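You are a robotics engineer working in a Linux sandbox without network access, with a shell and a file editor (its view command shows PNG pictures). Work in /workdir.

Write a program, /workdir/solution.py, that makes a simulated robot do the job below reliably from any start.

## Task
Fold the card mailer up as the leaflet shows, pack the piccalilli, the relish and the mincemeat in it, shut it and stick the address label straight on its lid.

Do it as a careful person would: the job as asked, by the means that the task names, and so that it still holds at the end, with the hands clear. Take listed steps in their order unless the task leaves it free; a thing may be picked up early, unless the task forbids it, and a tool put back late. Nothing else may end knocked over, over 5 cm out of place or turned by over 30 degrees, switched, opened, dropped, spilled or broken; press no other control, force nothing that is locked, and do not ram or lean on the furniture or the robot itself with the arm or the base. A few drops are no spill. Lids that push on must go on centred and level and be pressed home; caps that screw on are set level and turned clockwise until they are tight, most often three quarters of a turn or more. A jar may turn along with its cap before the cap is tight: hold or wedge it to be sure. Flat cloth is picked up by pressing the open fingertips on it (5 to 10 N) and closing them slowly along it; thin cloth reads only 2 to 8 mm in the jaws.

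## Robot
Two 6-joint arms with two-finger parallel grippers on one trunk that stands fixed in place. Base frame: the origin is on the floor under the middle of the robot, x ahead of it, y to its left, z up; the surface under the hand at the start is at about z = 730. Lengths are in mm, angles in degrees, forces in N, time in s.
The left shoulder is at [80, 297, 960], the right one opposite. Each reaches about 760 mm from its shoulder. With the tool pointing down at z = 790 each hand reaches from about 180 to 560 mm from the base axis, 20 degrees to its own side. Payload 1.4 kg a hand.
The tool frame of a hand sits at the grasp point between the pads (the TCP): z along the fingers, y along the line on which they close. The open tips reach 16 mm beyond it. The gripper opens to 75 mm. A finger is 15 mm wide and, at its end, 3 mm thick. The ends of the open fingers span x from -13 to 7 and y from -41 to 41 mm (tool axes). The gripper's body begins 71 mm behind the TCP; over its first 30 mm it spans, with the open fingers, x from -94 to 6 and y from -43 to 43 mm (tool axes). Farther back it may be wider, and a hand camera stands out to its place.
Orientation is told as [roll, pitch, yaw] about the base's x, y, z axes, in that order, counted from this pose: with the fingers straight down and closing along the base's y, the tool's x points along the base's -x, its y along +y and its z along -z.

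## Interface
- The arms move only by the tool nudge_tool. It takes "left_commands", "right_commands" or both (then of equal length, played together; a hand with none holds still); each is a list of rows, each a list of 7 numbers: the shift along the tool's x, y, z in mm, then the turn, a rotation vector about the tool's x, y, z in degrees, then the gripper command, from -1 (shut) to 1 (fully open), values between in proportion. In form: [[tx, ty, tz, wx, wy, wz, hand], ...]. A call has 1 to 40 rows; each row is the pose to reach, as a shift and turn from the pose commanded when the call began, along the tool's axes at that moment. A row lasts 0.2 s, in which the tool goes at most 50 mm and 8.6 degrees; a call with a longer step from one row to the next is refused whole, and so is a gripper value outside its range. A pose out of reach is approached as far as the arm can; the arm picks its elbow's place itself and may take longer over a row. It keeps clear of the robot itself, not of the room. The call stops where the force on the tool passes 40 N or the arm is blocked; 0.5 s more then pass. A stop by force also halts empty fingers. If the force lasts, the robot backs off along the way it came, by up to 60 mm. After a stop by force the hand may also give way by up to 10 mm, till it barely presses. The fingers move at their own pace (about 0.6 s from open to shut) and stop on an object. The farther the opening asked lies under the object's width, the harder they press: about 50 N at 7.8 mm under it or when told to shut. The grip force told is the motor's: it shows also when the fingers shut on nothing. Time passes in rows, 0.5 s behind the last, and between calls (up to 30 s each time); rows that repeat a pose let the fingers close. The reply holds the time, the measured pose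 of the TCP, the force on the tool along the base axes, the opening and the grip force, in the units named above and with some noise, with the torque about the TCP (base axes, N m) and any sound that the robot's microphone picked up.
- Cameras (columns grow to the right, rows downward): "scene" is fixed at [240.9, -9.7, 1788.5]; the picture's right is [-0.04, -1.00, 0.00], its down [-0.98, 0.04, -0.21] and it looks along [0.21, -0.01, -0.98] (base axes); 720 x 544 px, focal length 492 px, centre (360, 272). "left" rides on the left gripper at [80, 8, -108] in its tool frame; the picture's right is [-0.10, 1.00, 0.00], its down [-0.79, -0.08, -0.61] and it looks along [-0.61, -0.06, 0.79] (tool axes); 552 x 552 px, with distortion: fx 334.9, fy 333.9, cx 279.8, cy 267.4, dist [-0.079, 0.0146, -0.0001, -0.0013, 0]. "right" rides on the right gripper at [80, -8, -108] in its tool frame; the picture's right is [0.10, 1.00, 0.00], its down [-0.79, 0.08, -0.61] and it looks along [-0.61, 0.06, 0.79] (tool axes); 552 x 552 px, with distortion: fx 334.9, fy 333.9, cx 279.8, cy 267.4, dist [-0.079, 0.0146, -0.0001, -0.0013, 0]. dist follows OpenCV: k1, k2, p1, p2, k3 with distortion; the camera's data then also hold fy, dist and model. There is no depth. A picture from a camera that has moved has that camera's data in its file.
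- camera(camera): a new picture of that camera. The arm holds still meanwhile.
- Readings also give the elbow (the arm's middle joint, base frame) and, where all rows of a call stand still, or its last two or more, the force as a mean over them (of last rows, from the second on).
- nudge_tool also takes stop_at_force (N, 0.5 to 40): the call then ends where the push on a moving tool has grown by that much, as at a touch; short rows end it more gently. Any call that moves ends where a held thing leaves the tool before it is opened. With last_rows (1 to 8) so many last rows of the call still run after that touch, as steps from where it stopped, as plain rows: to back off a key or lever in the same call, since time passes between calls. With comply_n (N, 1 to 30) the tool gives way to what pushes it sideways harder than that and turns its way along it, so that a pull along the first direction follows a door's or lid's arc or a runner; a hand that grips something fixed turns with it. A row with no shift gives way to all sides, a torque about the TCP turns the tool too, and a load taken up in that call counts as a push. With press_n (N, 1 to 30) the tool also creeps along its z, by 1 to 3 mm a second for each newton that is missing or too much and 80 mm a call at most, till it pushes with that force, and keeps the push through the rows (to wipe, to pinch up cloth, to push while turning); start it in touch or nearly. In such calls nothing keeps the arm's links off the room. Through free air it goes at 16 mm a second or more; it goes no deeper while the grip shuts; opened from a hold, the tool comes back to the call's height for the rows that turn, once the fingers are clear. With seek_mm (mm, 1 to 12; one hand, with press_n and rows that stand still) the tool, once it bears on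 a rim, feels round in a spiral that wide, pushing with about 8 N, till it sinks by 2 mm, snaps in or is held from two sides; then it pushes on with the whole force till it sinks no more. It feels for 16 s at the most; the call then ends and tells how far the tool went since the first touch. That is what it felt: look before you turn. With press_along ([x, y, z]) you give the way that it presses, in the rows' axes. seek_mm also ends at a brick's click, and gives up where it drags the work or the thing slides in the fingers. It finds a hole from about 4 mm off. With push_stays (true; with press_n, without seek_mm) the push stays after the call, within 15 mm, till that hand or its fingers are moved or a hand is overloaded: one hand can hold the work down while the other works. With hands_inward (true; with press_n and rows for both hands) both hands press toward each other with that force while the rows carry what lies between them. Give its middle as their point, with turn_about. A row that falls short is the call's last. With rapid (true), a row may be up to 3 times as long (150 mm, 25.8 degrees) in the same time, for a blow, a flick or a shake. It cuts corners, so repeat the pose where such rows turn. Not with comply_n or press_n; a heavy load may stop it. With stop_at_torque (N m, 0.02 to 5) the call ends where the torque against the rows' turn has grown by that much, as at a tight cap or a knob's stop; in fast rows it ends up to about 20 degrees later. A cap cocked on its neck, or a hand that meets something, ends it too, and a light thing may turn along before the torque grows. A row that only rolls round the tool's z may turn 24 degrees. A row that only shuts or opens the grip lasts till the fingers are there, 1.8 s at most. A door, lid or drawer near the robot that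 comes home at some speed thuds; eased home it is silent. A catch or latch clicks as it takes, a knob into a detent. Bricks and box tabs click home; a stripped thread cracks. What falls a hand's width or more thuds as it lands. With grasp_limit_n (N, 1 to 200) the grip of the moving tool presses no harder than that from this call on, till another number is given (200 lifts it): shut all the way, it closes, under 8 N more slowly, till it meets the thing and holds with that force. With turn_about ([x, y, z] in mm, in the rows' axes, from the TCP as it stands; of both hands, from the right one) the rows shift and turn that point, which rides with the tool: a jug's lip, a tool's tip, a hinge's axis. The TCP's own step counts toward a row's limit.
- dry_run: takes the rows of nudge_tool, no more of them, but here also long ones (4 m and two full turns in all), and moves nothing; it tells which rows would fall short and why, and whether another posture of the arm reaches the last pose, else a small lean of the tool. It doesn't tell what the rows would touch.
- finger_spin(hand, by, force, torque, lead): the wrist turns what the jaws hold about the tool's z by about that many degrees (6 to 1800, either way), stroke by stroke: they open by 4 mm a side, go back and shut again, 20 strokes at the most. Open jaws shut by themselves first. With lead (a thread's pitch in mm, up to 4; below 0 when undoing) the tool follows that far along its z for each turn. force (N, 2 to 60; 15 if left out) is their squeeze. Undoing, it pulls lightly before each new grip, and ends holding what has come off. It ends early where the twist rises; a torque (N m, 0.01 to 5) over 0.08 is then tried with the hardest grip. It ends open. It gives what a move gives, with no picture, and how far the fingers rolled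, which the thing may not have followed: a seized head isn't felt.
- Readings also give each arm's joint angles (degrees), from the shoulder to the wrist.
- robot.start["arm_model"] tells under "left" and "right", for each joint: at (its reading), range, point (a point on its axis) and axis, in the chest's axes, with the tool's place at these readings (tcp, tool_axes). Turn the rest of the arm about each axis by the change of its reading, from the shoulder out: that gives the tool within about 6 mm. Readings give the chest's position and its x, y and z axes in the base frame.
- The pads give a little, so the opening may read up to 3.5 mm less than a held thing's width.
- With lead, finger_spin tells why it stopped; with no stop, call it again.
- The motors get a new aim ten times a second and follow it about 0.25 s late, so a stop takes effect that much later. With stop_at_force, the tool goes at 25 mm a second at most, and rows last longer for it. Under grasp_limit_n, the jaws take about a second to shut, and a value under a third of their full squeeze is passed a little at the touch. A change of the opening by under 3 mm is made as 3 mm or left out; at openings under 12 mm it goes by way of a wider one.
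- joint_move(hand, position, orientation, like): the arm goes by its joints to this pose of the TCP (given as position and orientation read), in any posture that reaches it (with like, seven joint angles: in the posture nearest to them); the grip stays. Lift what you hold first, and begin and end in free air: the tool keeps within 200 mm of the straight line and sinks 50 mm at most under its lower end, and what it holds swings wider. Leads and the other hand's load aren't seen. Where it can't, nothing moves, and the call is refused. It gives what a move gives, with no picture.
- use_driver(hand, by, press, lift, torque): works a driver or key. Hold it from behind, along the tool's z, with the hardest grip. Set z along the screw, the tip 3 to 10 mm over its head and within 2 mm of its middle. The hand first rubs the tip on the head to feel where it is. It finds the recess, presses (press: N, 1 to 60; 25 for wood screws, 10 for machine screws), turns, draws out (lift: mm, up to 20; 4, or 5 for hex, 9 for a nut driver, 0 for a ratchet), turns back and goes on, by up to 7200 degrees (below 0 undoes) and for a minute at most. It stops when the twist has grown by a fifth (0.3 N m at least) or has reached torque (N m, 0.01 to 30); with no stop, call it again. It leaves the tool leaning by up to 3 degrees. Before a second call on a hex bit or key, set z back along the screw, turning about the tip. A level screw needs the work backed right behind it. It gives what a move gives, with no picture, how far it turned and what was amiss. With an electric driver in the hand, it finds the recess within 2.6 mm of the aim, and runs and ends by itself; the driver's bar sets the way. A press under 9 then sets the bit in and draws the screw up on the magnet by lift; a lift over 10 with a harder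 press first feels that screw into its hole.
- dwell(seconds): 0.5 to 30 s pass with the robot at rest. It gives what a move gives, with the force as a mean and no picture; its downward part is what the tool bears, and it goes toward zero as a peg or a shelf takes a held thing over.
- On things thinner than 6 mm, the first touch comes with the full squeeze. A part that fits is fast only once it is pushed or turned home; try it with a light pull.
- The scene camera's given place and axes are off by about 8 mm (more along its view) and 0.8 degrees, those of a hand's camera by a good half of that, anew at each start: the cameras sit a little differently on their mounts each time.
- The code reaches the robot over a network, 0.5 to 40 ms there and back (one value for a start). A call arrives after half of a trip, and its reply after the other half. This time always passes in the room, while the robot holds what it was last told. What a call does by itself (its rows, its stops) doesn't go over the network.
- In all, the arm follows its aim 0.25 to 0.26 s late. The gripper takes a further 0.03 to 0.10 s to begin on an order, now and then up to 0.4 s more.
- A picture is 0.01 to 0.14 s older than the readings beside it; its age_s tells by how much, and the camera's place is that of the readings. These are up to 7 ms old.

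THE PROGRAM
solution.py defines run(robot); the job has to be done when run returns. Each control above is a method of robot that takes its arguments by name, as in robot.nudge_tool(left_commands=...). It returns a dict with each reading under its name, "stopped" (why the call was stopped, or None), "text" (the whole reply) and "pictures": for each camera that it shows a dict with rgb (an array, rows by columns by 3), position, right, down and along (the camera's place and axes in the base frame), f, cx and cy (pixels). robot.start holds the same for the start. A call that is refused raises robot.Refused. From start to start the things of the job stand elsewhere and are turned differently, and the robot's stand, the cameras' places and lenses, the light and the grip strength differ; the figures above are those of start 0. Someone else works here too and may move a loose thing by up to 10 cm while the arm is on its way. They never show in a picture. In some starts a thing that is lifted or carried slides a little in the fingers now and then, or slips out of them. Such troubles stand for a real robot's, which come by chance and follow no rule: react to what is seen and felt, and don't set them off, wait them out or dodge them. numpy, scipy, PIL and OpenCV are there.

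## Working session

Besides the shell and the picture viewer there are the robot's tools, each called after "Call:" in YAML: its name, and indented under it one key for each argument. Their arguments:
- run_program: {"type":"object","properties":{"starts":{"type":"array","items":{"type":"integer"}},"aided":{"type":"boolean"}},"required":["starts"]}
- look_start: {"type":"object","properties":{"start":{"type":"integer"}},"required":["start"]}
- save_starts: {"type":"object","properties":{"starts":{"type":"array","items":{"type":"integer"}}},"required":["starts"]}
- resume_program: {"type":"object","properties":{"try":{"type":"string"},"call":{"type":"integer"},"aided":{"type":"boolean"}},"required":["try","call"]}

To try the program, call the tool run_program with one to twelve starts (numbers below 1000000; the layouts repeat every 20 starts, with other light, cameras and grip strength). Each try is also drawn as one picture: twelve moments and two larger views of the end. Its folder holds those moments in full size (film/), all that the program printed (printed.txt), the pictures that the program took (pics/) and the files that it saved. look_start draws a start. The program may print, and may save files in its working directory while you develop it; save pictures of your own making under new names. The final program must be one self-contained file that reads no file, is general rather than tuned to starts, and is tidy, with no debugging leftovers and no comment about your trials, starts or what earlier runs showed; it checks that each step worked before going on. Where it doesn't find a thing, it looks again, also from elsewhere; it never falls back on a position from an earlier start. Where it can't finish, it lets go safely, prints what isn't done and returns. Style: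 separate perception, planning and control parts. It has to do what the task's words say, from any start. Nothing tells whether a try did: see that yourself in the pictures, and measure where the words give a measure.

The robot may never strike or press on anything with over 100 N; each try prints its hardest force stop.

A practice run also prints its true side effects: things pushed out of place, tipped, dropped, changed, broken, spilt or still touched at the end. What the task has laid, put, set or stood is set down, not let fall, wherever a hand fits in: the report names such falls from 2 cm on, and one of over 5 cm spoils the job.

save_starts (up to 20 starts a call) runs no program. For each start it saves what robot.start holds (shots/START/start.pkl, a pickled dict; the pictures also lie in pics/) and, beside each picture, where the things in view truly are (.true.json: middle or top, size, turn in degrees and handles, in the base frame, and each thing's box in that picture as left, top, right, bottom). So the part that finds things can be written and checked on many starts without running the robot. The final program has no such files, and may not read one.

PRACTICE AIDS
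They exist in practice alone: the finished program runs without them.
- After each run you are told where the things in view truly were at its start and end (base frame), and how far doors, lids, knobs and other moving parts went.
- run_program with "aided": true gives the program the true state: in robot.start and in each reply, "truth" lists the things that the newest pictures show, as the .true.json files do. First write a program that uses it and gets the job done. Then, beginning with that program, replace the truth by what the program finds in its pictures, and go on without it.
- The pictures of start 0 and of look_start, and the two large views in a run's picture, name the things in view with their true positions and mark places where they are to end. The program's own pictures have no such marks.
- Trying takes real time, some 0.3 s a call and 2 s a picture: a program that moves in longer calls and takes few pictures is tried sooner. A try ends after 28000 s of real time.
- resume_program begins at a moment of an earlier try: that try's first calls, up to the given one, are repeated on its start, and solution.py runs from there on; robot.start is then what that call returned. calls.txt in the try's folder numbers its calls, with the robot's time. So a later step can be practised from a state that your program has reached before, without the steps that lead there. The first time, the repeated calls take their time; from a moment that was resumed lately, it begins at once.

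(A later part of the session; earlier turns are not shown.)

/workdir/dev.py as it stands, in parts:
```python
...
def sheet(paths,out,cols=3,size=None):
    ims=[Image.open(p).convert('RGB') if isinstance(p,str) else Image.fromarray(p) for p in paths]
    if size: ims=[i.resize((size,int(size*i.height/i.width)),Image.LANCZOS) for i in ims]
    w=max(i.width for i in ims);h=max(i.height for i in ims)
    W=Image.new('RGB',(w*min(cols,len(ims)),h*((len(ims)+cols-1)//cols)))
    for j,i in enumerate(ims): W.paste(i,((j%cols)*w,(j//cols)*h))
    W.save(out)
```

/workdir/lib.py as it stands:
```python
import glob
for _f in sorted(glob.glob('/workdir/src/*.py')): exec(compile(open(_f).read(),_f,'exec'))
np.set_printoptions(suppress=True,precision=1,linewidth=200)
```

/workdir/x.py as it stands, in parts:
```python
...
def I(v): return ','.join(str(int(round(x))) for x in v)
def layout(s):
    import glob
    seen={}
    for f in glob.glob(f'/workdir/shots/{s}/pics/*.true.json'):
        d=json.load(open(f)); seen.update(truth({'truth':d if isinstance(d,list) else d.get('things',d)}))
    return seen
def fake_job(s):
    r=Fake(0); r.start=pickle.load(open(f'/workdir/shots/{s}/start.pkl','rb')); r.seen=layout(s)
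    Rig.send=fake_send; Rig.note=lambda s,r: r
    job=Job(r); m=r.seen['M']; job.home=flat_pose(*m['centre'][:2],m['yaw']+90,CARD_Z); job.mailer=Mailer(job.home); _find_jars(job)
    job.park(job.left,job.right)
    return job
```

```bash
cd /workdir && cat src/e_job.py x.py
```

```text
# ======================================================================
# The job
# ======================================================================

WORK_X = 365.0


class Job:
    def __init__(self, robot):
        self.rig = Rig(robot)
        self.left, self.right = self.rig.left, self.rig.right
        self.box = None

    def park(self, *arms):
        self.rig.play({arm: by_joints(arm, arm.wanted, park_pose(arm)) for arm in arms})

    def survey(self):
        rig = self.rig
        self.park(self.left, self.right)
        scene = View(rig.robot.camera(camera="scene")["pictures"]["scene"])
        blank, _ = find_blank(scene, CARD_Z, (360, -60), 240, np.arange(-10, 10.1, 2))
        for arm in (self.left, self.right):
            views = []
            for tool in survey_poses(arm, blank):
                rig.travel(arm, tool)
                views.append(rig.look(arm))
                arm.cal.add(views[-1], arm.q, arm.lead, blank)
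            ends = [finger_tip(views, arm.cal.given_mount, end) for end in Calibration.FINGER_ENDS]
            if all(e is not None for e in ends):
                arm.cal.ends = (views[0], np.array(ends))
            self.park(arm)
        self.box = calibrate([self.left.cal, self.right.cal], blank)
        for arm in (self.left, self.right):
            arm.wanted = arm.pose

    # ------------------------------------------------------------------ moving and holding

    def room(self):
        return Room([self.mailer], self.things())

    def stance(self, arm):
        return Stance(arm, arm.straining(arm.wanted, arm.push), arm.opening)

    def go(self, arm, goal, width, load=0.0):
        """Moves a hand through free air; a load is the radius of what it holds."""
        path = plan_route(arm, goal, width, self.room(), self.stance(self.rig.other(arm)), load)
        arm.opening, arm.trim = arm.opening if load else width, np.zeros(6)
        self.rig.play({arm: path}, rest=1)

    def stow(self, arm):
        self.go(arm, park_pose(arm), arm.opening)

    def stroke(self, arm, touches, turns=ANY_WAY, **ways):
        return Stroke(arm, touches, turns, self.things(), **ways)

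    def plan_hold(self, strokes, holds):
        """The pose of the hand that holds the mailer down, and the poses of the other hand's strokes beside it."""
        holder = self.rig.other(strokes[0].arm)
        holder.tip = fingertip(0, 0)
        room = Room([touch.mailer for stroke in strokes for touch in stroke.touches], self.things())
        best = (np.inf, None, None)
        for hold, cost in holding_poses(holder, holds, room):
            if cost < best[0]:
                stance = Stance(holder, holder.straining(hold, -holds.force * Z), holds.width)
                paths, costs = zip(*(stroke.best(stance) for stroke in strokes))
                best = min(best, (cost + sum(costs), hold, paths), key=lambda plan: plan[0])
        if best[1] is None:
            raise Trouble("there is no room for both hands at the mailer")
        self.note("hold", holder, best[0], [best[1]])
        for path in best[2]:
            self.note("push", strokes[0].arm, 0, path)
        return best[1:]

    def hold(self, arm, tool, force):
        arm.tip = fingertip(0, 0)
        self.go(arm, shifted(tool, 22 * Z), 0)
        self.rig.drive(arm, [shifted(tool, 4 * Z), tool, tool], [0 * Z, -Z, -force * Z])

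    def let_go(self, arm, away=25 * Z):
        arm.trim = np.zeros(6)
        self.rig.drive(arm, [arm.wanted, shifted(arm.wanted, away)], [0 * Z, 0 * Z], rest=0)

    def reach(self, arm, touches, tools, step=12.0):
        """Moves a finger through these touches."""
        arm.tip, arm.opening = fingertip(touches[-1].width, touches[-1].finger, touches[-1].depth), touches[-1].width
        self.rig.drive(arm, tools, [t.push for t in touches], step)

    def sweep(self, arm, touches, tools, step=9.0):
        """Pushes a panel through these touches, as hard as it takes to keep to the way."""
        for touch, tool in zip(touches, tools):
            self.reach(arm, [touch], [tool], step)
            self.report(arm, " s")
            if np.linalg.norm(arm.miss) > 2:
                arm.insist()

    def set_crease(self, arm, seconds):
        """Holds a fold for a while, so that it springs back less."""
        self.rig.drive(arm, [arm.wanted], [arm.push])
        self.rig.note(self.rig.robot.dwell(seconds=seconds))
        self.report(arm, "set")

    def back_off(self, arm, tools, step=18.0):
        arm.trim = np.zeros(6)
        self.rig.drive(arm, tools, np.zeros((len(tools), 3)), step, rest=0)

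    # ------------------------------------------------------------------ folding the tray

    def raise_front_edge(self):
        """Pinches the flat front wall between its edge and the floor, and rolls the hand to lift the edge."""
        rig, arm, place = self.rig, self.right, self.mailer.place

        def tool(roll, x, z):
            axes = turn(Y, roll) @ tool_axes(90)
            return place @ pose(axes, vec(x, -35, z) - axes @ arm.tip)

        arm.tip = fingertip(75, -1)
        self.go(arm, tool(-2.5, -33, 25), 75)
        rig.move(arm, tool(-2.5, -33, 7), step=8)
        rig.settle(arm)
        rig.drive(arm, [tool(-2.5, -33, 0), tool(-3, -33, 0)], [0 * Z, -14 * Z], step=3)
        arm.tip = fingertip(67, -1)
        rig.move(arm, tool(-3, -35, 0), width=67, push=-26 * Z)
        arm.tip = fingertip(65, -1)
        rig.move(arm, tool(-3, -37, 0), width=52, push=-26 * Z, grasp_limit_n=17, rest=5)
        arm.tip = fingertip(arm.width, -1)
        rig.drive(arm, [tool(26, -37, 0)], [-26 * Z], swing=2)
        rig.move(arm, tool(26, -35, 0), width=75, push=-14 * Z, grasp_limit_n=200)
        self.let_go(arm)

    def fold_front_wall(self):
        arm, holder, mailer = self.right, self.left, self.mailer
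        touches = front_wall_stroke(mailer, -42, 1, 141)
        turns = gripping(mailer.direction("base", X), -Z, range(-32, 33, 8), (-5, -9))
        hold, (tools,) = self.plan_hold([self.stroke(arm, touches, turns, upright=0.008, turning=10)],
                                        pressing(mailer, "base", (12, 20), (25, 40, 55), 28))
        self.make_room(arm, tools[:1])
        self.go(arm, shifted(tools[0], 25 * Z), 70)
        self.hold(holder, hold, 28)
        self.reach(arm, touches[:1], tools[:1], 8)
        self.reach(arm, touches[1:2], tools[1:2], 6)
        self.reach(arm, touches[2:6], tools[2:6], 6)
        self.sweep(arm, touches[6:], tools[6:], 6)
        self.set_crease(arm, 10)
        self.back_off(arm, tools[-2:5:-1] + [shifted(tools[6], 40 * Z)])
        self.let_go(holder)

    def raise_lid(self):
        """One hand presses the raised front edge down, which tips the lid up; the other goes under the lid."""
        rig, arm, holder, mailer = self.rig, self.right, self.left, self.mailer
        low, high = (tipped(mailer, angle).bent({"front wall": angle}) for angle in (5, mailer.angles["front wall"]))
        touches = [lid_touch(low, -1, 10, 0, (28, 3)), lid_touch(low, -1, 12, 0, (0, 3))]
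        touches += back_wall_stroke(mailer, -1, (15, 30, 48, 66, 88))
        hold, (tools,) = self.plan_hold([self.stroke(arm, touches, turning=30)],
                                        pressing(mailer, "base", (-15, 5, 25), (0, 25, 50), 24))
        press, _ = holding_poses(holder, pressing(high, "front wall", (-90,), (30,), 8), Room([high], self.things()), 1)[0]
        self.go(arm, shifted(tools[0], 12 * Z), 60)
        self.hold(holder, press, 8)
        self.reach(arm, touches[:2], tools[:2], 8)
        self.let_go(holder)
        self.mailer = tipped(mailer, 5)
        self.hold(holder, hold, 24)
        self.reach(arm, touches[2:], tools[2:])
        self.back_off(arm, tools[-2:2:-1] + [drawn_back(tools[3], 50)])
        self.let_go(holder)
        self.mailer = mailer

    def fold_back_wall(self):
        arm, holder, mailer = self.right, self.left, self.mailer
        lifting = back_wall_stroke(mailer, -1, np.linspace(mailer.angles["back wall"] - 14, 125, 7))
        pushing = lid_push(mailer.bent({"back wall": 64}), (120, -62), 147)
        hold, (first, second) = self.plan_hold([self.stroke(arm, touches, turning=30) for touches in (lifting, pushing)],
                                               pressing(mailer, "left outer wall", (-20, 0), (160, 180), 28))
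        self.go(arm, drawn_back(first[0], 50), 60)
        self.hold(holder, hold, 28)
        self.reach(arm, lifting[:4], first[:4])
        self.sweep(arm, lifting[4:], first[4:], 12)
        self.set_crease(arm, 4)
        self.back_off(arm, first[-2:1:-1] + [drawn_back(first[2], 55)])
        self.report(arm, "off")
        self.mailer = pushing[0].mailer
        self.go(arm, drawn_back(second[0], 40), 0)
        self.reach(arm, pushing[:1], second[:1])
        self.sweep(arm, pushing[1:-1], second[1:-1])
        arm.trim = np.zeros(6)
        self.reach(arm, [pushing[-1]._replace(push=8 * unit(pushing[-1].into - Z))], second[-1:])
        self.set_crease(arm, 14)
        self.back_off(arm, second[-2::-1] + [drawn_back(second[0], 40)])
        self.let_go(holder)

    def make_room(self, arm, tools):
        """Stows the other arm if it stands in the way."""
        other = self.rig.other(arm)
        if arms_margin(arm, np.array(tools), 75.0, self.stance(other)).min() < 15:
            self.stow(other)

    def release(self, arm, width, back):
        self.rig.grip(arm, width, rows=1, grasp_limit_n=200)
        self.back_off(arm, [drawn_back(arm.wanted, back)])

    def fold_ears(self, side):
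        arm = self.rig.arms[side]
        holder, mailer = self.rig.other(arm), self.mailer
        strokes = [ear_stroke(mailer, side, end, 150) for end in ("front", "back")]
        holds = pressing(mailer, "base", (-20, 0, 20), holder.side * vec(0, 25, 50), 16)
        hold, paths = self.plan_hold([self.stroke(arm, touches) for touches in strokes], holds)
        self.make_room(arm, paths[0][:1])
        self.go(arm, drawn_back(paths[0][0], 50), 44)
        self.hold(holder, hold, 16)
        for end, touches, tools in zip(("front", "back"), strokes, paths):
            self.go(arm, drawn_back(tools[0], 50), 44)
            self.reach(arm, touches[:1], tools[:1])
            self.reach(arm, touches[1:5], tools[1:5], 9)
            self.sweep(arm, touches[5:], tools[5:])
            self.set_crease(arm, 3)
            self.back_off(arm, tools[-2:3:-1] + [drawn_back(tools[4], 50)])
            self.report(arm, "off")
            self.mailer = self.mailer.bent({f"{side} {end} ear": 85})
        self.let_go(holder)

    def take_wall(self, arm, tool):
        """Grips the front wall, which sets it upright."""
        mailer = self.mailer
        arm.tip = fingertip(0, 0)
        astride = shifted(tool, mailer.direction("base", -X) * 24 * math.cos(math.radians(mailer.angles["front wall"])))
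        self.go(arm, drawn_back(astride, 55), 28 if mailer.contents else 56)
        self.rig.drive(arm, [astride], [0 * Z])
        self.rig.move(arm, tool, width=20, step=4)
        self.rig.grip(arm, 0, grasp_limit_n=32)
        self.mailer = mailer.bent({"front wall": 90})
        self.report(arm, "took")

    def carry(self, arm, place, force=0.0):
        """Moves the mailer, which this hand holds, to a place."""
        self.rig.drive(arm, [place @ inverse(self.mailer.place) @ arm.wanted], [-force * Z], step=8, swing=2)
        self.mailer = self.mailer.moved(place)
        self.report(arm, "carry")

    def side_strokes(self, side, mailer):
        arm = self.rig.arms[side]
        turns = gripping(mailer.direction("base", Y), -Z, range(-40, 41, 5), range(-56, 57, 4))
        return [self.stroke(arm, side_touches(mailer, side, -22, ROLL_SIDE), turns, turning=22),
                self.stroke(arm, [wall_top_touch(mailer, side)])]

    def roll_side_wall(self, side, strokes, paths):
        """While the other hand holds the mailer, takes a side flap up, rolls it over the ears and presses it home."""
        arm = self.rig.arms[side]
        rig, holder, mailer = self.rig, self.rig.other(arm), self.mailer
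        (rolling, (top,)), (tools, (press,)) = (stroke.touches for stroke in strokes), paths
        self.carry(holder, heeled(mailer, side, 8.5).place)
        self.go(arm, drawn_back(tools[0], 55), 0)
        self.reach(arm, rolling[:2], tools[:2])
        self.carry(holder, mailer.place, 4)
        self.observe({side + " outer wall": 32})
        shift = self.mailer.place @ inverse(mailer.place)
        for touch, tool in zip(rolling[2:-1], tools[2:-1]):
            self.reach(arm, [touch], [shift @ tool], 8)
            self.report(arm, "roll")
        pinch, clicks, arm.tip = shift @ tools[-1], rig.clicks, fingertip(0, 0)
        for _ in range(4):
            if rig.clicks == clicks:
                rig.move(arm, pinch, width=0, rest=5, grasp_limit_n=200)
                self.report(arm, "squeeze")
                rig.grip(arm, rolling[-1].width)
                rig.drive(arm, [shifted(pinch, 20 * Z), pinch] * 2, [3 * Z, -4 * Z] * 2, 5, rest=2)
                self.report(arm, "rub")
        astray = apply(inverse(self.mailer.place), arm.at)[1] - arm.side * 87.3
        shift = shifted(shift, self.mailer.direction("base", astray * Y))
        self.release(arm, 30, 65)
        self.report(arm, "released")
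        self.mailer = rolled(self.mailer, side, 90, 180)
        self.go(arm, shifted(shift @ press, 12 * Z), top.width)
        rig.settle(arm)
        self.reach(arm, [top._replace(push=-2 * Z), top], [shift @ press] * 2, 6)
        self.report(arm, "pressed")
        self.let_go(arm)

    def fold_first_side(self):
        arm, holder, mailer = self.right, self.left, self.mailer.bent({"front wall": 90})
        righting = lid_push(mailer, (135, -55), 90)
        strokes = [self.stroke(arm, righting)] + self.side_strokes("right", mailer.bent({"back wall": 84}))
        hold, (tools, *paths) = self.plan_hold(strokes, by_walls(mailer, "left", ["front"], 6))
        self.make_room(holder, [hold])
        self.take_wall(holder, hold)
        self.go(arm, drawn_back(tools[0], 40), 0)
        self.reach(arm, righting[:1], tools[:1])
        self.sweep(arm, righting[1:], tools[1:])
        self.back_off(arm, [tools[0], drawn_back(tools[0], 40)])
        self.mailer = self.mailer.bent({"back wall": 84})
        self.roll_side_wall("right", strokes[1:], paths)
        self.mailer = self.mailer.bent({"back wall": 90, "lid": 0})
        self.lean_lid_back()
        self.put_down(holder)

    def lean_lid_back(self):
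        arm, touches = self.right, lid_back(self.mailer, -60)
        tools, cost = self.stroke(arm, touches).best(self.stance(self.left))
        self.note("lean", arm, cost, tools)
        self.go(arm, drawn_back(tools[0], 30), 0)
        self.sweep(arm, touches, tools)
        self.set_crease(arm, 2)
        self.back_off(arm, tools[-2:0:-1])
        self.mailer = self.mailer.bent({"lid": -28})

    def put_down(self, arm):
        self.rig.move(arm, arm.wanted)
        self.release(arm, 28, 55)

    def fold_second_side(self):
        holder, mailer = self.right, self.mailer
        jars = apply(inverse(mailer.place), [jar[:3, 3] for jar in self.jars.values()])
        nearest = min([y for x, y, _ in jars if abs(x + 20) < 130 and y > 0], default=999)
        there = mailer.moved(flat_pose(WORK_X, mailer.place[1, 3] - np.clip(320 - nearest, 0, 120), 0, CARD_Z))
        strokes = self.side_strokes("left", there)
        hold, paths = self.plan_hold(strokes, by_walls(there, "right", ["side"], 6))
        hold = mailer.place @ inverse(there.place) @ hold
        self.stow(self.left)
        self.take_wall(holder, hold)
        self.carry(holder, there.place)
        self.roll_side_wall("left", strokes, paths)
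        self.stow(self.left)
        self.carry(holder, flat_pose(WORK_X, min(self.home[1, 3] + 70, 30), 0, CARD_Z))
        self.put_down(holder)

    # ------------------------------------------------------------------ packing

    def pack(self, name, slot):
        rig, arm = self.rig, self.left
        self.find_jars()
        jar = self.jars.pop(name)
        goal, room = self.mailer.place @ pose(None, (*slot, 0)), self.room()
        (picks, first), (places, second) = jar_grasps(arm, jar, 68, room), jar_grasps(arm, goal, 56, room)
        best = (first + second).argmin()
        self.note("jar", arm, first[best] + second[best], [picks[best], places[best]])
        pick, place = picks[best], places[best]
        arm.tip = 0 * Z
        self.go(arm, drawn_back(pick, 55), 68)
        rig.settle(arm)
        rig.move(arm, pick, step=12)
        rig.settle(arm, 2)
        rig.grip(arm, 0, grasp_limit_n=30)
        self.report(arm, "gripped")
        rig.move(arm, shifted(pick, 18 * Z), step=8)
        self.go(arm, shifted(place, 68 * Z), 42, 33)
        rig.move(arm, shifted(place, 44 * Z), step=8)
        rig.settle(arm)
        rig.drive(arm, [shifted(place, 6 * Z), place], [0 * Z, -3 * Z], 8, rest=3)
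        self.report(arm, "set")
        rig.grip(arm, 50, grasp_limit_n=200)
        self.back_off(arm, [shifted(place, 45 * Z)])
        self.mailer = Mailer(self.mailer.place, self.mailer.angles, (*self.mailer.contents, slot))

    # ------------------------------------------------------------------ shutting

    def bring(self, holder, there, strokes, force):
        """Takes the mailer by a side wall to where these strokes are to be made, and holds it down there."""
        hold, paths = self.plan_hold(strokes, by_walls(there, holder.hand, ["front", "side"], force))
        self.stow(self.rig.other(holder))
        self.take_wall(holder, self.mailer.place @ inverse(there.place) @ hold)
        self.carry(holder, there.place)
        self.carry(holder, there.place, force)
        self.observe()
        return [[self.mailer.frames["lid"] @ inverse(there.frames["lid"]) @ tool for tool in path] for path in paths]

    def twist(self, arm, tools):
        """Grips a flap, folds it through these poses, and lets it go half way back."""
        rig = self.rig
        arm.tip = fingertip(0, 0)
        self.go(arm, drawn_back(tools[0], 45), 30)
        rig.move(arm, tools[0], step=12)
        rig.settle(arm, 2)
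        rig.grip(arm, 0)
        self.report(arm, "gripped")
        rig.drive(arm, tools[1:], np.zeros((len(tools) - 1, 3)), rest=4)
        self.report(arm, "twisted")
        self.back_off(arm, tools[-2:len(tools) // 2 - 1:-1])
        self.release(arm, 30, 45)
        self.report(arm, "off")

    def fold_wing(self, side):
        arm, name = self.rig.arms[side], side + " lid wing"
        holder = self.rig.other(arm)
        x = max(330, self.home[0, 3] - 80)
        there = self.mailer.moved(flat_pose(x, -arm.side * (x - 280), 0, CARD_Z))
        strokes = [Twist(arm, name, [there.bent({name: angle}) for angle in np.linspace(0, 114, 6)], self.things()),
                   self.stroke(arm, *wing_plough(there, side), upright=0, turning=6)]
        first, second = self.bring(holder, there, strokes, 14)
        self.twist(arm, first)
        self.mailer = self.mailer.bent({name: 58})
        self.go(arm, drawn_back(second[0], 15), 36)
        self.sweep(arm, strokes[1].touches, second)
        self.rig.move(arm, shifted(second[-1], self.mailer.direction("lid", -4 * Z)), width=22, rest=4)
        self.set_crease(arm, 3)
        self.release(arm, 40, 85)
        self.report(arm, "off")
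        self.mailer = self.mailer.bent({name: 90})
        self.put_down(holder)

    def fold_tuck(self):
        arm, holder, mailer = self.right, self.left, self.mailer
        lid = mailer.angles["lid"]
        shapes = [mailer.bent({"lid": lid + (-42 - lid) * share, "tuck flap": 108 * share}) for share in np.linspace(0, 1, 6)]
        hold, (tools,) = self.plan_hold([Twist(arm, "tuck flap", shapes, self.things())], by_rim(mailer, "left", 14))
        self.hold(holder, hold, 14)
        self.report(holder, "hold")
        self.twist(arm, tools)
        self.observe({"lid": -30, "tuck flap": 57})
        self.let_go(holder)

    def shut(self):
        arm, holder, mailer = self.right, self.left, self.mailer
        stroke = self.stroke(arm, *shutting_stroke(mailer, -20, 1), turning=22)
        hold, (tools,) = self.plan_hold([stroke], by_rim(mailer, "left", 16))
        self.go(arm, shifted(tools[0], 30 * Z), 36)
        self.hold(holder, hold, 16)
        self.report(holder, "hold")
        self.reach(arm, stroke.touches[:1], tools[:1])
        self.rig.settle(arm, 2)
        self.sweep(arm, stroke.touches[1:], tools[1:])
        self.rig.drive(arm, tools[-1:], [-14 * Z], rest=4)
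        self.report(arm, "pressed")
        self.set_crease(arm, 5)
        self.let_go(arm)
        self.report(arm, "off")
        self.let_go(holder)
# helpers for experiments only
import sys; sys.path.insert(0,'/workdir')
from lib import *
import pickle, json, builtins, os, time
QUIET=set()
def truth(r):
    return {t['name'].replace('card mailer ','').replace('card mailer','M'):t for t in r.get('truth',[])}
KEYS=['time','_position','_orientation','_ft_force','_moment','_width','_grip_force','_joint','_elbow','chest','joints allow','mean force','stops so far']
def extra(r): return ' | '.join(l for l in r['text'].split('\n') if not any(k in l.split(':')[0] for k in KEYS))
def log(*a):
    if os.getcwd()=='/workdir': return builtins.print(*a)
    with open('log.txt','a') as f: builtins.print(*a,file=f)
class Tap:
    """counts calls so that a saved state can be resumed"""
    def __init__(s,robot,n=0): s._r=robot; s.n=n; s.start=robot.start; s.Refused=robot.Refused; s.seen=truth(robot.start)
    def __getattr__(s,k):
        f=getattr(s._r,k)
        def g(**kw):
            r=f(**kw); s.n+=1; s.seen.update(truth(r))
            if r.get('stopped') or (k=='nudge_tool' and extra(r)): log('   call',s.n,k,extra(r)[:230])
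            return r
        return g
def save(job,name):
    r=job.rig.robot; job.rig.robot=None; job.seen=getattr(r,'seen',{})
    d=os.path.basename(os.getcwd())
    pickle.dump((job,r.n),open(('/tmp/fake_' if d=='workdir' else '')+name+'.pkl','wb')); job.rig.robot=r; log('SAVED',name,d,r.n)
def restore(robot,path):
    job,n=pickle.load(open('/workdir/runs/'+path+'.pkl' if path[0]!='/' else path,'rb'))
    job.rig.clicks=getattr(job.rig,'clicks',0)
    if robot is None:
        job.rig.robot=Fake(n); job.rig.robot.seen=getattr(job,'seen',{}); Rig.send=fake_send; Rig.note=lambda s,r: r
    else:
        job.rig.robot=Tap(robot,n); job.rig.note(robot.start); job.rig.robot.seen={**getattr(job,'seen',{}),**job.rig.robot.seen}
    for a in job.rig.arms.values():
        a.kin.screws=screws(a.kin.points,a.kin.axes)
        for k,v in dict(unsure=False,tip=vec(0,0,16),push=np.zeros(3),opening=37.5*(getattr(a,'grip',1)+1)).items():
            if not hasattr(a,k): setattr(a,k,v)
    if not hasattr(job,'mailer'): job.mailer=Mailer(job.box); job.home=job.box
    if not hasattr(job,'jars'): _find_jars(job)
    return job
class Fake:
    def __init__(s,n): s.n=n; s.t=0
    def camera(s,camera): return {}
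    def dwell(s,seconds): s.t+=seconds; s.n+=1
def fake_send(self,commands,**o):
    rows=max(len(c) for c in commands.values()); self.robot.t+=rows*.2+.5; self.robot.n+=1
    for a,c in commands.items():
        g=min(platform_gap(t,a.opening) for t in c)
        if g<3: log('   PLATFORM gap',a.hand,round(g))
        b=self.other(a); g=arms_margin(a,np.array(c),a.opening,Stance(b,b.told[None],b.opening)).min()
        if g<-10: log('   ARMS',a.hand,round(g),self.robot.n)
        a.told=c[-1]; a.q=a.cal.motor_angles(a.cal.solve(a.wanted),a.lead); a.width=a.opening
    self.reply={**self.reply,'time':round(self.robot.t,1),'truth':[],'stopped':None}
    return None
def isfake(job): return isinstance(job.rig.robot,Fake)
def state(r):
    T=truth(r); m=T.get('M')
    ab=lambda n:''.join(w[0] for w in n.split()) if n!='lid' else 'lid'
    return (f"M{[int(v) for v in m['centre']]} y{m['yaw']:.0f} t{m['tilt']:.0f} " if m else '')+' '.join(f"{ab(n)}={t['now']:.0f}" for n,t in sorted(T.items()) if 'now' in t and abs(t['now'])>1.4)
def at(R,p,pt=(0,0,16)): return pose(R,np.asarray(p,float)-R@np.asarray(pt,float))
def scene(job,s=''):
    r=job.rig.robot.camera(camera='scene'); log('scene',s,state(r)); return r
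def felt(a):
    tool,points,axes=a.kin.chain(a.links)
    J=np.cross(axes,apply(tool,a.tip)-points)/1000
    lag=a.lag; eff=a.STIFFNESS*(lag-a.FRICTION*a.way); s=a.STIFFNESS*a.FRICTION
    return np.linalg.lstsq(J/s[:,None],eff/s,rcond=None)[0]
def rep(job,a,s=''):
    if isfake(job) or s.strip() in QUIET: return
    log(s,f't={job.rig.reply["time"]:.0f}',a.hand[0],I(apply(inverse(job.mailer.place),a.at)),'m',I(a.miss),'F',I(felt(a)),f'w{a.width:.0f}',changes(job))
def describe(t):
    z=t[:3,2]; lean=float(lean_of(t[:3,:3])); tw=math.degrees(math.atan2(z[1],z[0]))
    R=turn(np.cross(heading(tw),Z),lean).T@t[:3,:3]@TOOL_DOWN if lean>.1 else t[:3,:3]@TOOL_DOWN
    return f"{yaw_of(R):.0f}/{lean:.0f}/{tw if lean>.1 else 0:.0f}"
def _note(self,what,arm,cost,tools):
    d=[describe(t) for t in tools]; log('  ',what,arm.hand[0],f'{cost:.0f}',' '.join(x for i,x in enumerate(d) if i==0 or x!=d[i-1]))
Job.note=_note
def _things(self):
    out=[Block(self.home,(107,228),(-395,-277),(-3,73)).edges(12),Block(self.home,(290,330),(-230,230),(-3,250)).edges(20)]
    return np.vstack(out+[apply(j,JAR_POINTS) for j in self.jars.values()])
def _find_jars(self):
    if isfake(self) and getattr(self,'jars',None): return
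    if not isfake(self) and hasattr(self,'jars'): self.rig.robot.camera(camera='scene')
    self.jars={}
    for n in JARS[len(self.mailer.contents):]:
        t=self.rig.robot.seen.get(n)
        if t: R=turn(Y,t.get('tilt',0)); self.jars[n]=pose(R,vec(*t['centre'])-19*R[:,2])
if not hasattr(Job,'find_jars'): Job.find_jars=_find_jars
def _observe(self,guess=None):
    """truth-based stand-in for vision"""
    self.mailer=self.mailer.bent(guess or {})
    if isfake(self): return
    r=self.rig.robot.camera(camera='scene'); T={**truth(self.rig.reply),**truth(r)}; m=T.get('M'); place=self.mailer.place
    if m:
        ax=[math.degrees(math.atan2(*(np.array(T[n]['axis'][1::-1])*s))) -90 for n,s in(('front wall',1),('back wall',-1)) if n in T]
        place=flat_pose(m['centre'][0],m['centre'][1],np.mean(ax) if ax else m['yaw']+90,CARD_Z)
    self.mailer=Mailer(place,{**self.mailer.angles,**{n:t['now'] for n,t in T.items() if n in PANELS and 'now' in t}},self.mailer.contents)
    log('observe',f'{yaw_of(place):.1f}',state({'truth':list(T.values())}))
if not hasattr(Job,'things'): Job.things=_things
if not hasattr(Job,'observe'): Job.observe=_observe
Job.report=lambda self,arm,s: rep(self,arm,s)
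if not hasattr(Job,'work_place'): Job.work_place=lambda self: self.mailer.place
def why(job,a,t,turns=None,n=6):
    turns=ANY_WAY if turns is None else turns
    c=t.liking(turns) if t.liking else np.zeros(len(turns)); ok=np.isfinite(c); tools=touching(turns,t)[ok]
    q=a.cal.solve(tools); sl=a.kin.slack(q); room=Room([t.mailer],job.things()); cloud=room.cloud; f,r=margins(a,tools,t.width,room)
    print(t.point,'liked',ok.sum(),'reach',(sl>4).sum(),'room',((sl>4)&(r>-8)).sum())
    for i in np.argsort(-np.minimum(2*(sl-4),r+8))[:n]:
        T=tools[i:i+1]; b=a.kin.forearm(T)
        print('  ',describe(tools[i]),'slack',round(sl[i]),q[i].round(0),'fing',round(f[i]),'rest',round(r[i]),'plat',round(platform_gap(tools[i],t.width)),'platball',round((PLATFORM.distance(b)-Kinematics.RADII).min()),'body',hand_gaps(T,t.width,cloud)[1].round(0),'ball',ball_gaps(b,cloud).round(0))
class Halt(Exception): pass
HALT=set()
def _checkpoint(self,n):
    save(self,n)
    if n in HALT: raise Halt
Job.checkpoint=_checkpoint
def fine(job,a,s):
    if isfake(job): return
    T=job.rig.robot.seen; g=[T[f'{a.hand} {n}']['now'] for n in ('outer wall','wall top','inner wall')]
    log(s,I(apply(inverse(job.mailer.place)@a.pose,(0,0,16))),'F',I(felt(a)),'w',a.width,job.rig.reply[a.hand+'_grip_force'],g,round(g[1]+g[2],1))

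_last={}
def changes(job):
    w=state(job.rig.reply).replace(', ',',').split(); out=[]
    for t in w:
        k=t.split('=')[0] if '=' in t else t[0]
        if _last.get(k)!=t: out.append(t)
        _last[k]=t
    return ' '.join(out)

def I(v): return ','.join(str(int(round(x))) for x in v)
def layout(s):
    import glob
    seen={}
    for f in glob.glob(f'/workdir/shots/{s}/pics/*.true.json'):
        d=json.load(open(f)); seen.update(truth({'truth':d if isinstance(d,list) else d.get('things',d)}))
    return seen
def fake_job(s):
    r=Fake(0); r.start=pickle.load(open(f'/workdir/shots/{s}/start.pkl','rb')); r.seen=layout(s)
    Rig.send=fake_send; Rig.note=lambda s,r: r
    job=Job(r); m=r.seen['M']; job.home=flat_pose(*m['centre'][:2],m['yaw']+90,CARD_Z); job.mailer=Mailer(job.home); _find_jars(job)
    job.park(job.left,job.right)
    return job
```

```bash
cd /workdir && sed -n 305,340p src/d_plan.py; cat lib.py dev.py sh.py last.sh lay.py; cat solution.py; ls runs | tail -5; ls runs/077_start2 runs/077_start2/pics | head -40; nproc; free -g
```

```text
        between = blend(start, goal, np.clip(rng.uniform(-0.6, 1.6), 0, 1))
        web.append(shifted(between @ twist(np.r_[0, 0, -rng.uniform(0, 50), rng.normal(0, 8, 3)]), aside))
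    angles = arm.cal.solve(np.array(web))
    angles = np.vstack([angles[:2], angles[2:][arm.kin.slack(angles[2:]) > 3]])

    def sampled(a, b, step):
        return arm.cal.tool(np.linspace(a, b, int(np.abs((b - a) * pace).max() / step) + 2)[1:])

    def clear(path, wanted):
        far = np.linalg.norm(path[:, None, :3, 3] - ends[:, :3, 3], axis=2)
        least = np.minimum((at_ends[:, None] - 2 + 0.01 * wanted[0] * far).min(2), wanted[:, None])
        return np.all(gaps(path) >= least, 0)

    for wanted in (vec(14, 6), vec(6, 0), vec(2, -5)):
        nodes = angles[clear(arm.cal.tool(angles), wanted)]
        lengths = np.linalg.norm((nodes[:, None] - nodes) * pace, axis=2) + 3
        checked = np.zeros(lengths.shape, bool)
        for tried in range(260):
            totals, before = dijkstra(lengths ** (1 + tried / 150), indices=1, return_predecessors=True)
            if not np.isfinite(totals[0]):
                break
            path, i = [], 0
            while i != 1:
                j = before[i]
                if not (checked[i, j] or all(clear(sampled(nodes[i], nodes[j], step), wanted).all() for step in (14, 2))):
                    lengths[i, j] = lengths[j, i] = 0
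                    break
                checked[i, j] = True
                path, i = path + list(sampled(nodes[i], nodes[j], 5)), j
            else:
                return path
    raise Trouble(f"the {arm.hand} hand finds no free way to {np.round(goal[:3, 3])}")


def bearing(arm, point):
    return math.degrees(math.atan2(point[1] - arm.kin.base[1], point[0] - arm.kin.base[0]))
import glob
for _f in sorted(glob.glob('/workdir/src/*.py')): exec(compile(open(_f).read(),_f,'exec'))
np.set_printoptions(suppress=True,precision=1,linewidth=200)
import json,pickle,numpy as np,cv2
from PIL import Image
from scipy.spatial.transform import Rotation as Rot
np.set_printoptions(suppress=True,precision=2,linewidth=200)
def load(p):
    d=json.load(open(p+'.json')); d={k:(np.array(v) if isinstance(v,list) else v) for k,v in d.items()}
    d['rgb']=np.array(Image.open(p+'.png').convert('RGB')); return d
def KD(d): return np.array([[d['f'],0,d['cx']],[0,d.get('fy',d['f']),d['cy']],[0,0,1.]]),np.array(d.get('dist',np.zeros(5)),float)
def sheet(paths,out,cols=3,size=None):
    ims=[Image.open(p).convert('RGB') if isinstance(p,str) else Image.fromarray(p) for p in paths]
    if size: ims=[i.resize((size,int(size*i.height/i.width)),Image.LANCZOS) for i in ims]
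    w=max(i.width for i in ims);h=max(i.height for i in ims)
    W=Image.new('RGB',(w*min(cols,len(ims)),h*((len(ims)+cols-1)//cols)))
    for j,i in enumerate(ims): W.paste(i,((j%cols)*w,(j//cols)*h))
    W.save(out)
import sys,glob
from dev import *
d=sorted(glob.glob('runs/*'))[-1] if len(sys.argv)<4 else sys.argv[3]
sheet(sorted(glob.glob(d+'/'+sys.argv[1]))[:12],'v/s.png',3,int(sys.argv[2]) if len(sys.argv)>2 else 420)
cd /workdir; d=$(ls -d runs/* | tail -1); echo $d; cat $d/log.txt
from x import *
costs=[]
Job.note=lambda self,what,arm,cost,tools: costs.append(cost) if cost else 0
for s in map(int,sys.argv[1:]):
    job=fake_job(s); out=[]; t0=time.time()
    def step(n,f,after):
        costs.clear()
        try: f(); out.append(n+':'+','.join(f'{c:.0f}' for c in costs))
        except Trouble as e:
            out.append(n+':FAIL '+str(e)[4:44].replace(' ','_')); 
            for a in (job.left,job.right): a.wanted=park_pose(a); a.push=0*Z; a.told=a.wanted
        job.observe(after)
    step('edge',job.raise_front_edge,{'front wall':10})
    step('lid',job.raise_lid,{'back wall':45})
    step('fw',job.fold_front_wall,{'front wall':80})
    step('bw',job.fold_back_wall,{'back wall':84})
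    step('er',lambda:job.fold_ears('right'),{'right front ear':85,'right back ear':85})
    step('el',lambda:job.fold_ears('left'),{'left front ear':85,'left back ear':85,'front wall':76,'back wall':74})
    step('s1',job.fold_first_side,{'front wall':90,'back wall':90,'lid':-28,'right outer wall':90,'right wall top':90,'right inner wall':90})
    step('s2',job.fold_second_side,{})
    print('L',s,I(job.home[:2,3]),*out,f'sim {job.rig.robot.t:.0f} cpu {time.time()-t0:.0f}',flush=True)
import sys; sys.path.insert(0,'/workdir')
from x import *
def run(robot):
    job=self=restore(robot,'076_start2/got'); rig=job.rig
    arm=job.right; L=job.left
    def lab(s,*arms):
        if robot:
            for a in arms: rig.look(a)
            t=rig.robot.seen['address label']; log(s,I(arm.miss),I(felt(arm)),arm.width,t['centre'],t['yaw'],t['tilt'],t['foot_top_z'],rig.robot.seen['M']['centre'])
    T=at(tool_axes(45-90,90-26,45),vec(-19,0,0))
    job.mailer=job.mailer.moved(flat_pose(424,44,-4,CARD_Z)); P=job.mailer.place
    G=P@shifted(T,vec(0,-20,53)); log(arm.kin.slack(arm.cal.solve(G)))
    V=P@at(tool_axes(-70,25,-70),(20,60,110)); job.go(L,V,70)
    job.go(arm,shifted(G,45*Z),0,40); rig.settle(arm); lab('over',L)
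    for z in (28,20,12,5):
        rig.move(arm,shifted(G,z*Z),step=4); lab(z,L)
    save(job,'down')
    rig.grip(arm,8); lab('open',L)
    H=P@at(tool_axes(-70,25,-70),(18,5,55)); rig.move(L,shifted(H,25*Z),width=0); rig.drive(L,[H,H],[-Z,-8*Z],5); lab('press',L); rep(job,L)
    save(job,'press')
    rig.move(arm,shifted(arm.wanted,-14*heading(30)+3*Z),step=3); lab('back',L)
    rig.move(arm,shifted(arm.wanted,-24*heading(30)+3*Z),step=4); lab('back',L)
    job.let_go(L); rig.move(L,V,width=70); lab('off',L,arm)
    save(job,'laid')
if __name__=='__main__': run(None)
073_start2
074_start2
075_start2
076_start2
077_start2
runs/077_start2:
calls.txt
down.pkl
film
film.png
laid.pkl
log.txt
pics
press.pkl
printed.txt
solution.py

runs/077_start2/pics:
533_left.json
533_left.png
535_left.json
535_left.png
537_left.json
537_left.png
539_left.json
539_left.png
541_left.json
541_left.png
544_left.json
544_left.png
547_left.json
547_left.png
549_left.json
549_left.png
551_left.json
551_left.png
554_left.json
554_left.png
555_right.json
555_right.png
2
               total        used        free      shared  buff/cache   available
Mem:               3           0           3           0           0           3
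Swap:              0           0           0
```

View /workdir/start0/pics/000_scene.png

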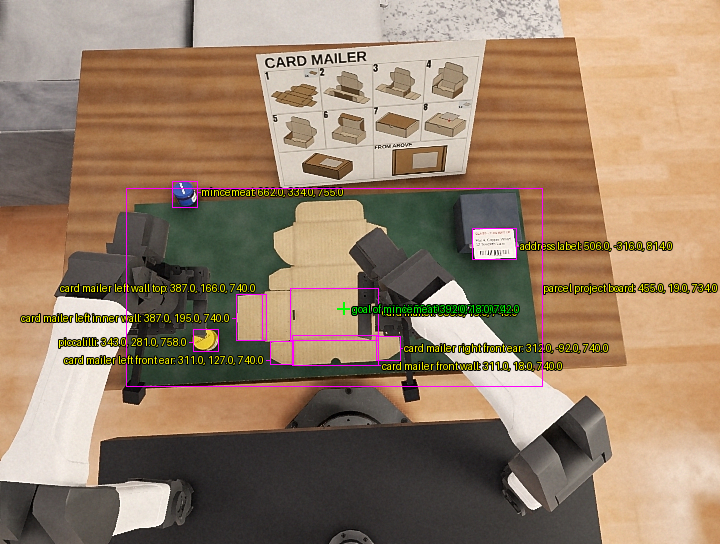

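```bash
cd /workdir && ls runs/072_start2/pics runs/069_start2/pics runs/060_start2/pics runs/074_start2/pics| grep png | head -60; python - <<'E'
from dev import *
import glob
p=sorted(glob.glob('runs/006_start2/pics/*left.png'))[:3]+['runs/077_start2/pics/554_left.png','runs/077_start2/pics/555_right.png']+sorted(glob.glob('runs/072_start2/pics/*.png'))[-1:]
sheet(p,'v/s.png',3,480)
E
python - <<'E'
import sys; sys.path.insert(0,'/workdir')
from x import *
for s in range(20):
    L=layout(s); m=L['M']['centre']
    print(s,I(m[:2]),round(L['M']['yaw']+90,1),[ (I(L[n]['centre'][:2]) if n in L else None) for n in JARS])
j=fake_job(2); print(j.left.kin.base,j.right.kin.base,j.left.kin.range)
E
```

```text
142_scene.png
168_scene.png
195_scene.png
221_scene.png
257_scene.png
223_scene.png
239_scene.png
272_scene.png
283_scene.png
320_scene.png
321_scene.png
339_scene.png
340_scene.png
357_scene.png
358_scene.png
376_scene.png
378_scene.png
379_scene.png
323_scene.png
324_scene.png
343_scene.png
359_scene.png
376_scene.png
384_scene.png
408_scene.png
416_scene.png
441_scene.png
452_scene.png
466_scene.png
467_right.png
468_left.png
474_scene.png
487_scene.png
490_scene.png
0 388,18 0.0 ['343,281', '478,359', '662,334']
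1 290,-125 0.0 ['212,118', '216,194', '531,205']
2 347,-30 0.0 ['340,287', '282,208', '600,274']
3 349,-8 -1.0 ['260,202', '445,331', '607,319']
4 308,-75 0.0 ['305,192', '237,204', '543,289']
5 295,-37 -1.0 ['271,256', '266,326', '475,251']
6 386,-10 -1.0 ['323,312', '481,329', '629,330']
7 357,18 0.0 ['330,373', '448,358', '534,308']
8 341,-46 0.0 ['284,245', '307,319', '589,244']
9 339,-49 0.0 ['281,294', '242,190', '562,323']
10 391,-155 -1.0 ['318,29', '359,141', '625,185']
11 402,-32 -1.0 ['368,295', '497,307', '634,323']
12 445,-100 0.0 ['369,154', '446,166', '722,193']
13 344,-69 -1.0 ['273,247', '334,321', '576,270']
14 351,-105 1.0 ['290,232', '438,340', '599,225']
15 401,23 -1.0 ['306,264', '339,346', '582,310']
16 285,-53 0.0 ['245,297', '209,186', '515,282']
17 386,6 1.0 ['308,261', '486,203', '657,334']
18 342,-103 -1.0 ['247,82', '355,170', '577,227']
19 349,-146 -1.0 ['315,107', '324,216', '626,152']
[ 59.9 300.3 919.1] [  59.9 -299.7  919.1] [[-148.  173.]
 [ -88.  118.]
 [   2.  175.]
 [ -88.   88.]
 [   2.  178.]
 [-118.  118.]]
```

View /workdir/v/s.png

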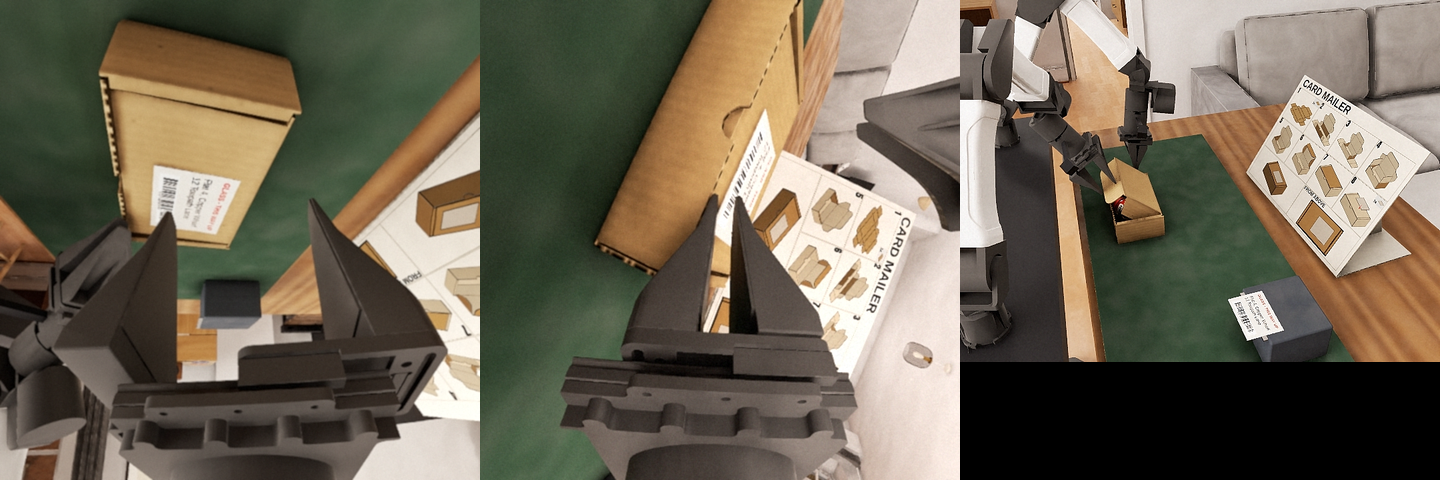

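```bash
cd /workdir && python - <<'E'
from dev import *
import glob
p=['runs/060_start2/pics/142_scene.png','runs/060_start2/pics/221_scene.png','runs/069_start2/pics/272_scene.png','runs/072_start2/pics/379_scene.png','runs/072_start2/pics/467_right.png','runs/072_start2/pics/468_left.png']
import os
p=[q for q in p if os.path.exists(q)]+glob.glob('runs/07*/pics/46[78]_*t.png')[:2]+glob.glob('runs/07*/pics/466_scene.png')[:1]
print(p)
ims=[np.array(Image.open(q).convert('RGB')) for q in p]
ims=[i[130:430,200:500] if i.shape[1]==720 else i for i in ims]
sheet(ims[:6],'v/s.png',3,480)
E
```

```text
['runs/060_start2/pics/142_scene.png', 'runs/060_start2/pics/221_scene.png', 'runs/069_start2/pics/272_scene.png', 'runs/072_start2/pics/467_right.png', 'runs/072_start2/pics/468_left.png', 'runs/072_start2/pics/468_left.png', 'runs/072_start2/pics/467_right.png', 'runs/072_start2/pics/466_scene.png']
```

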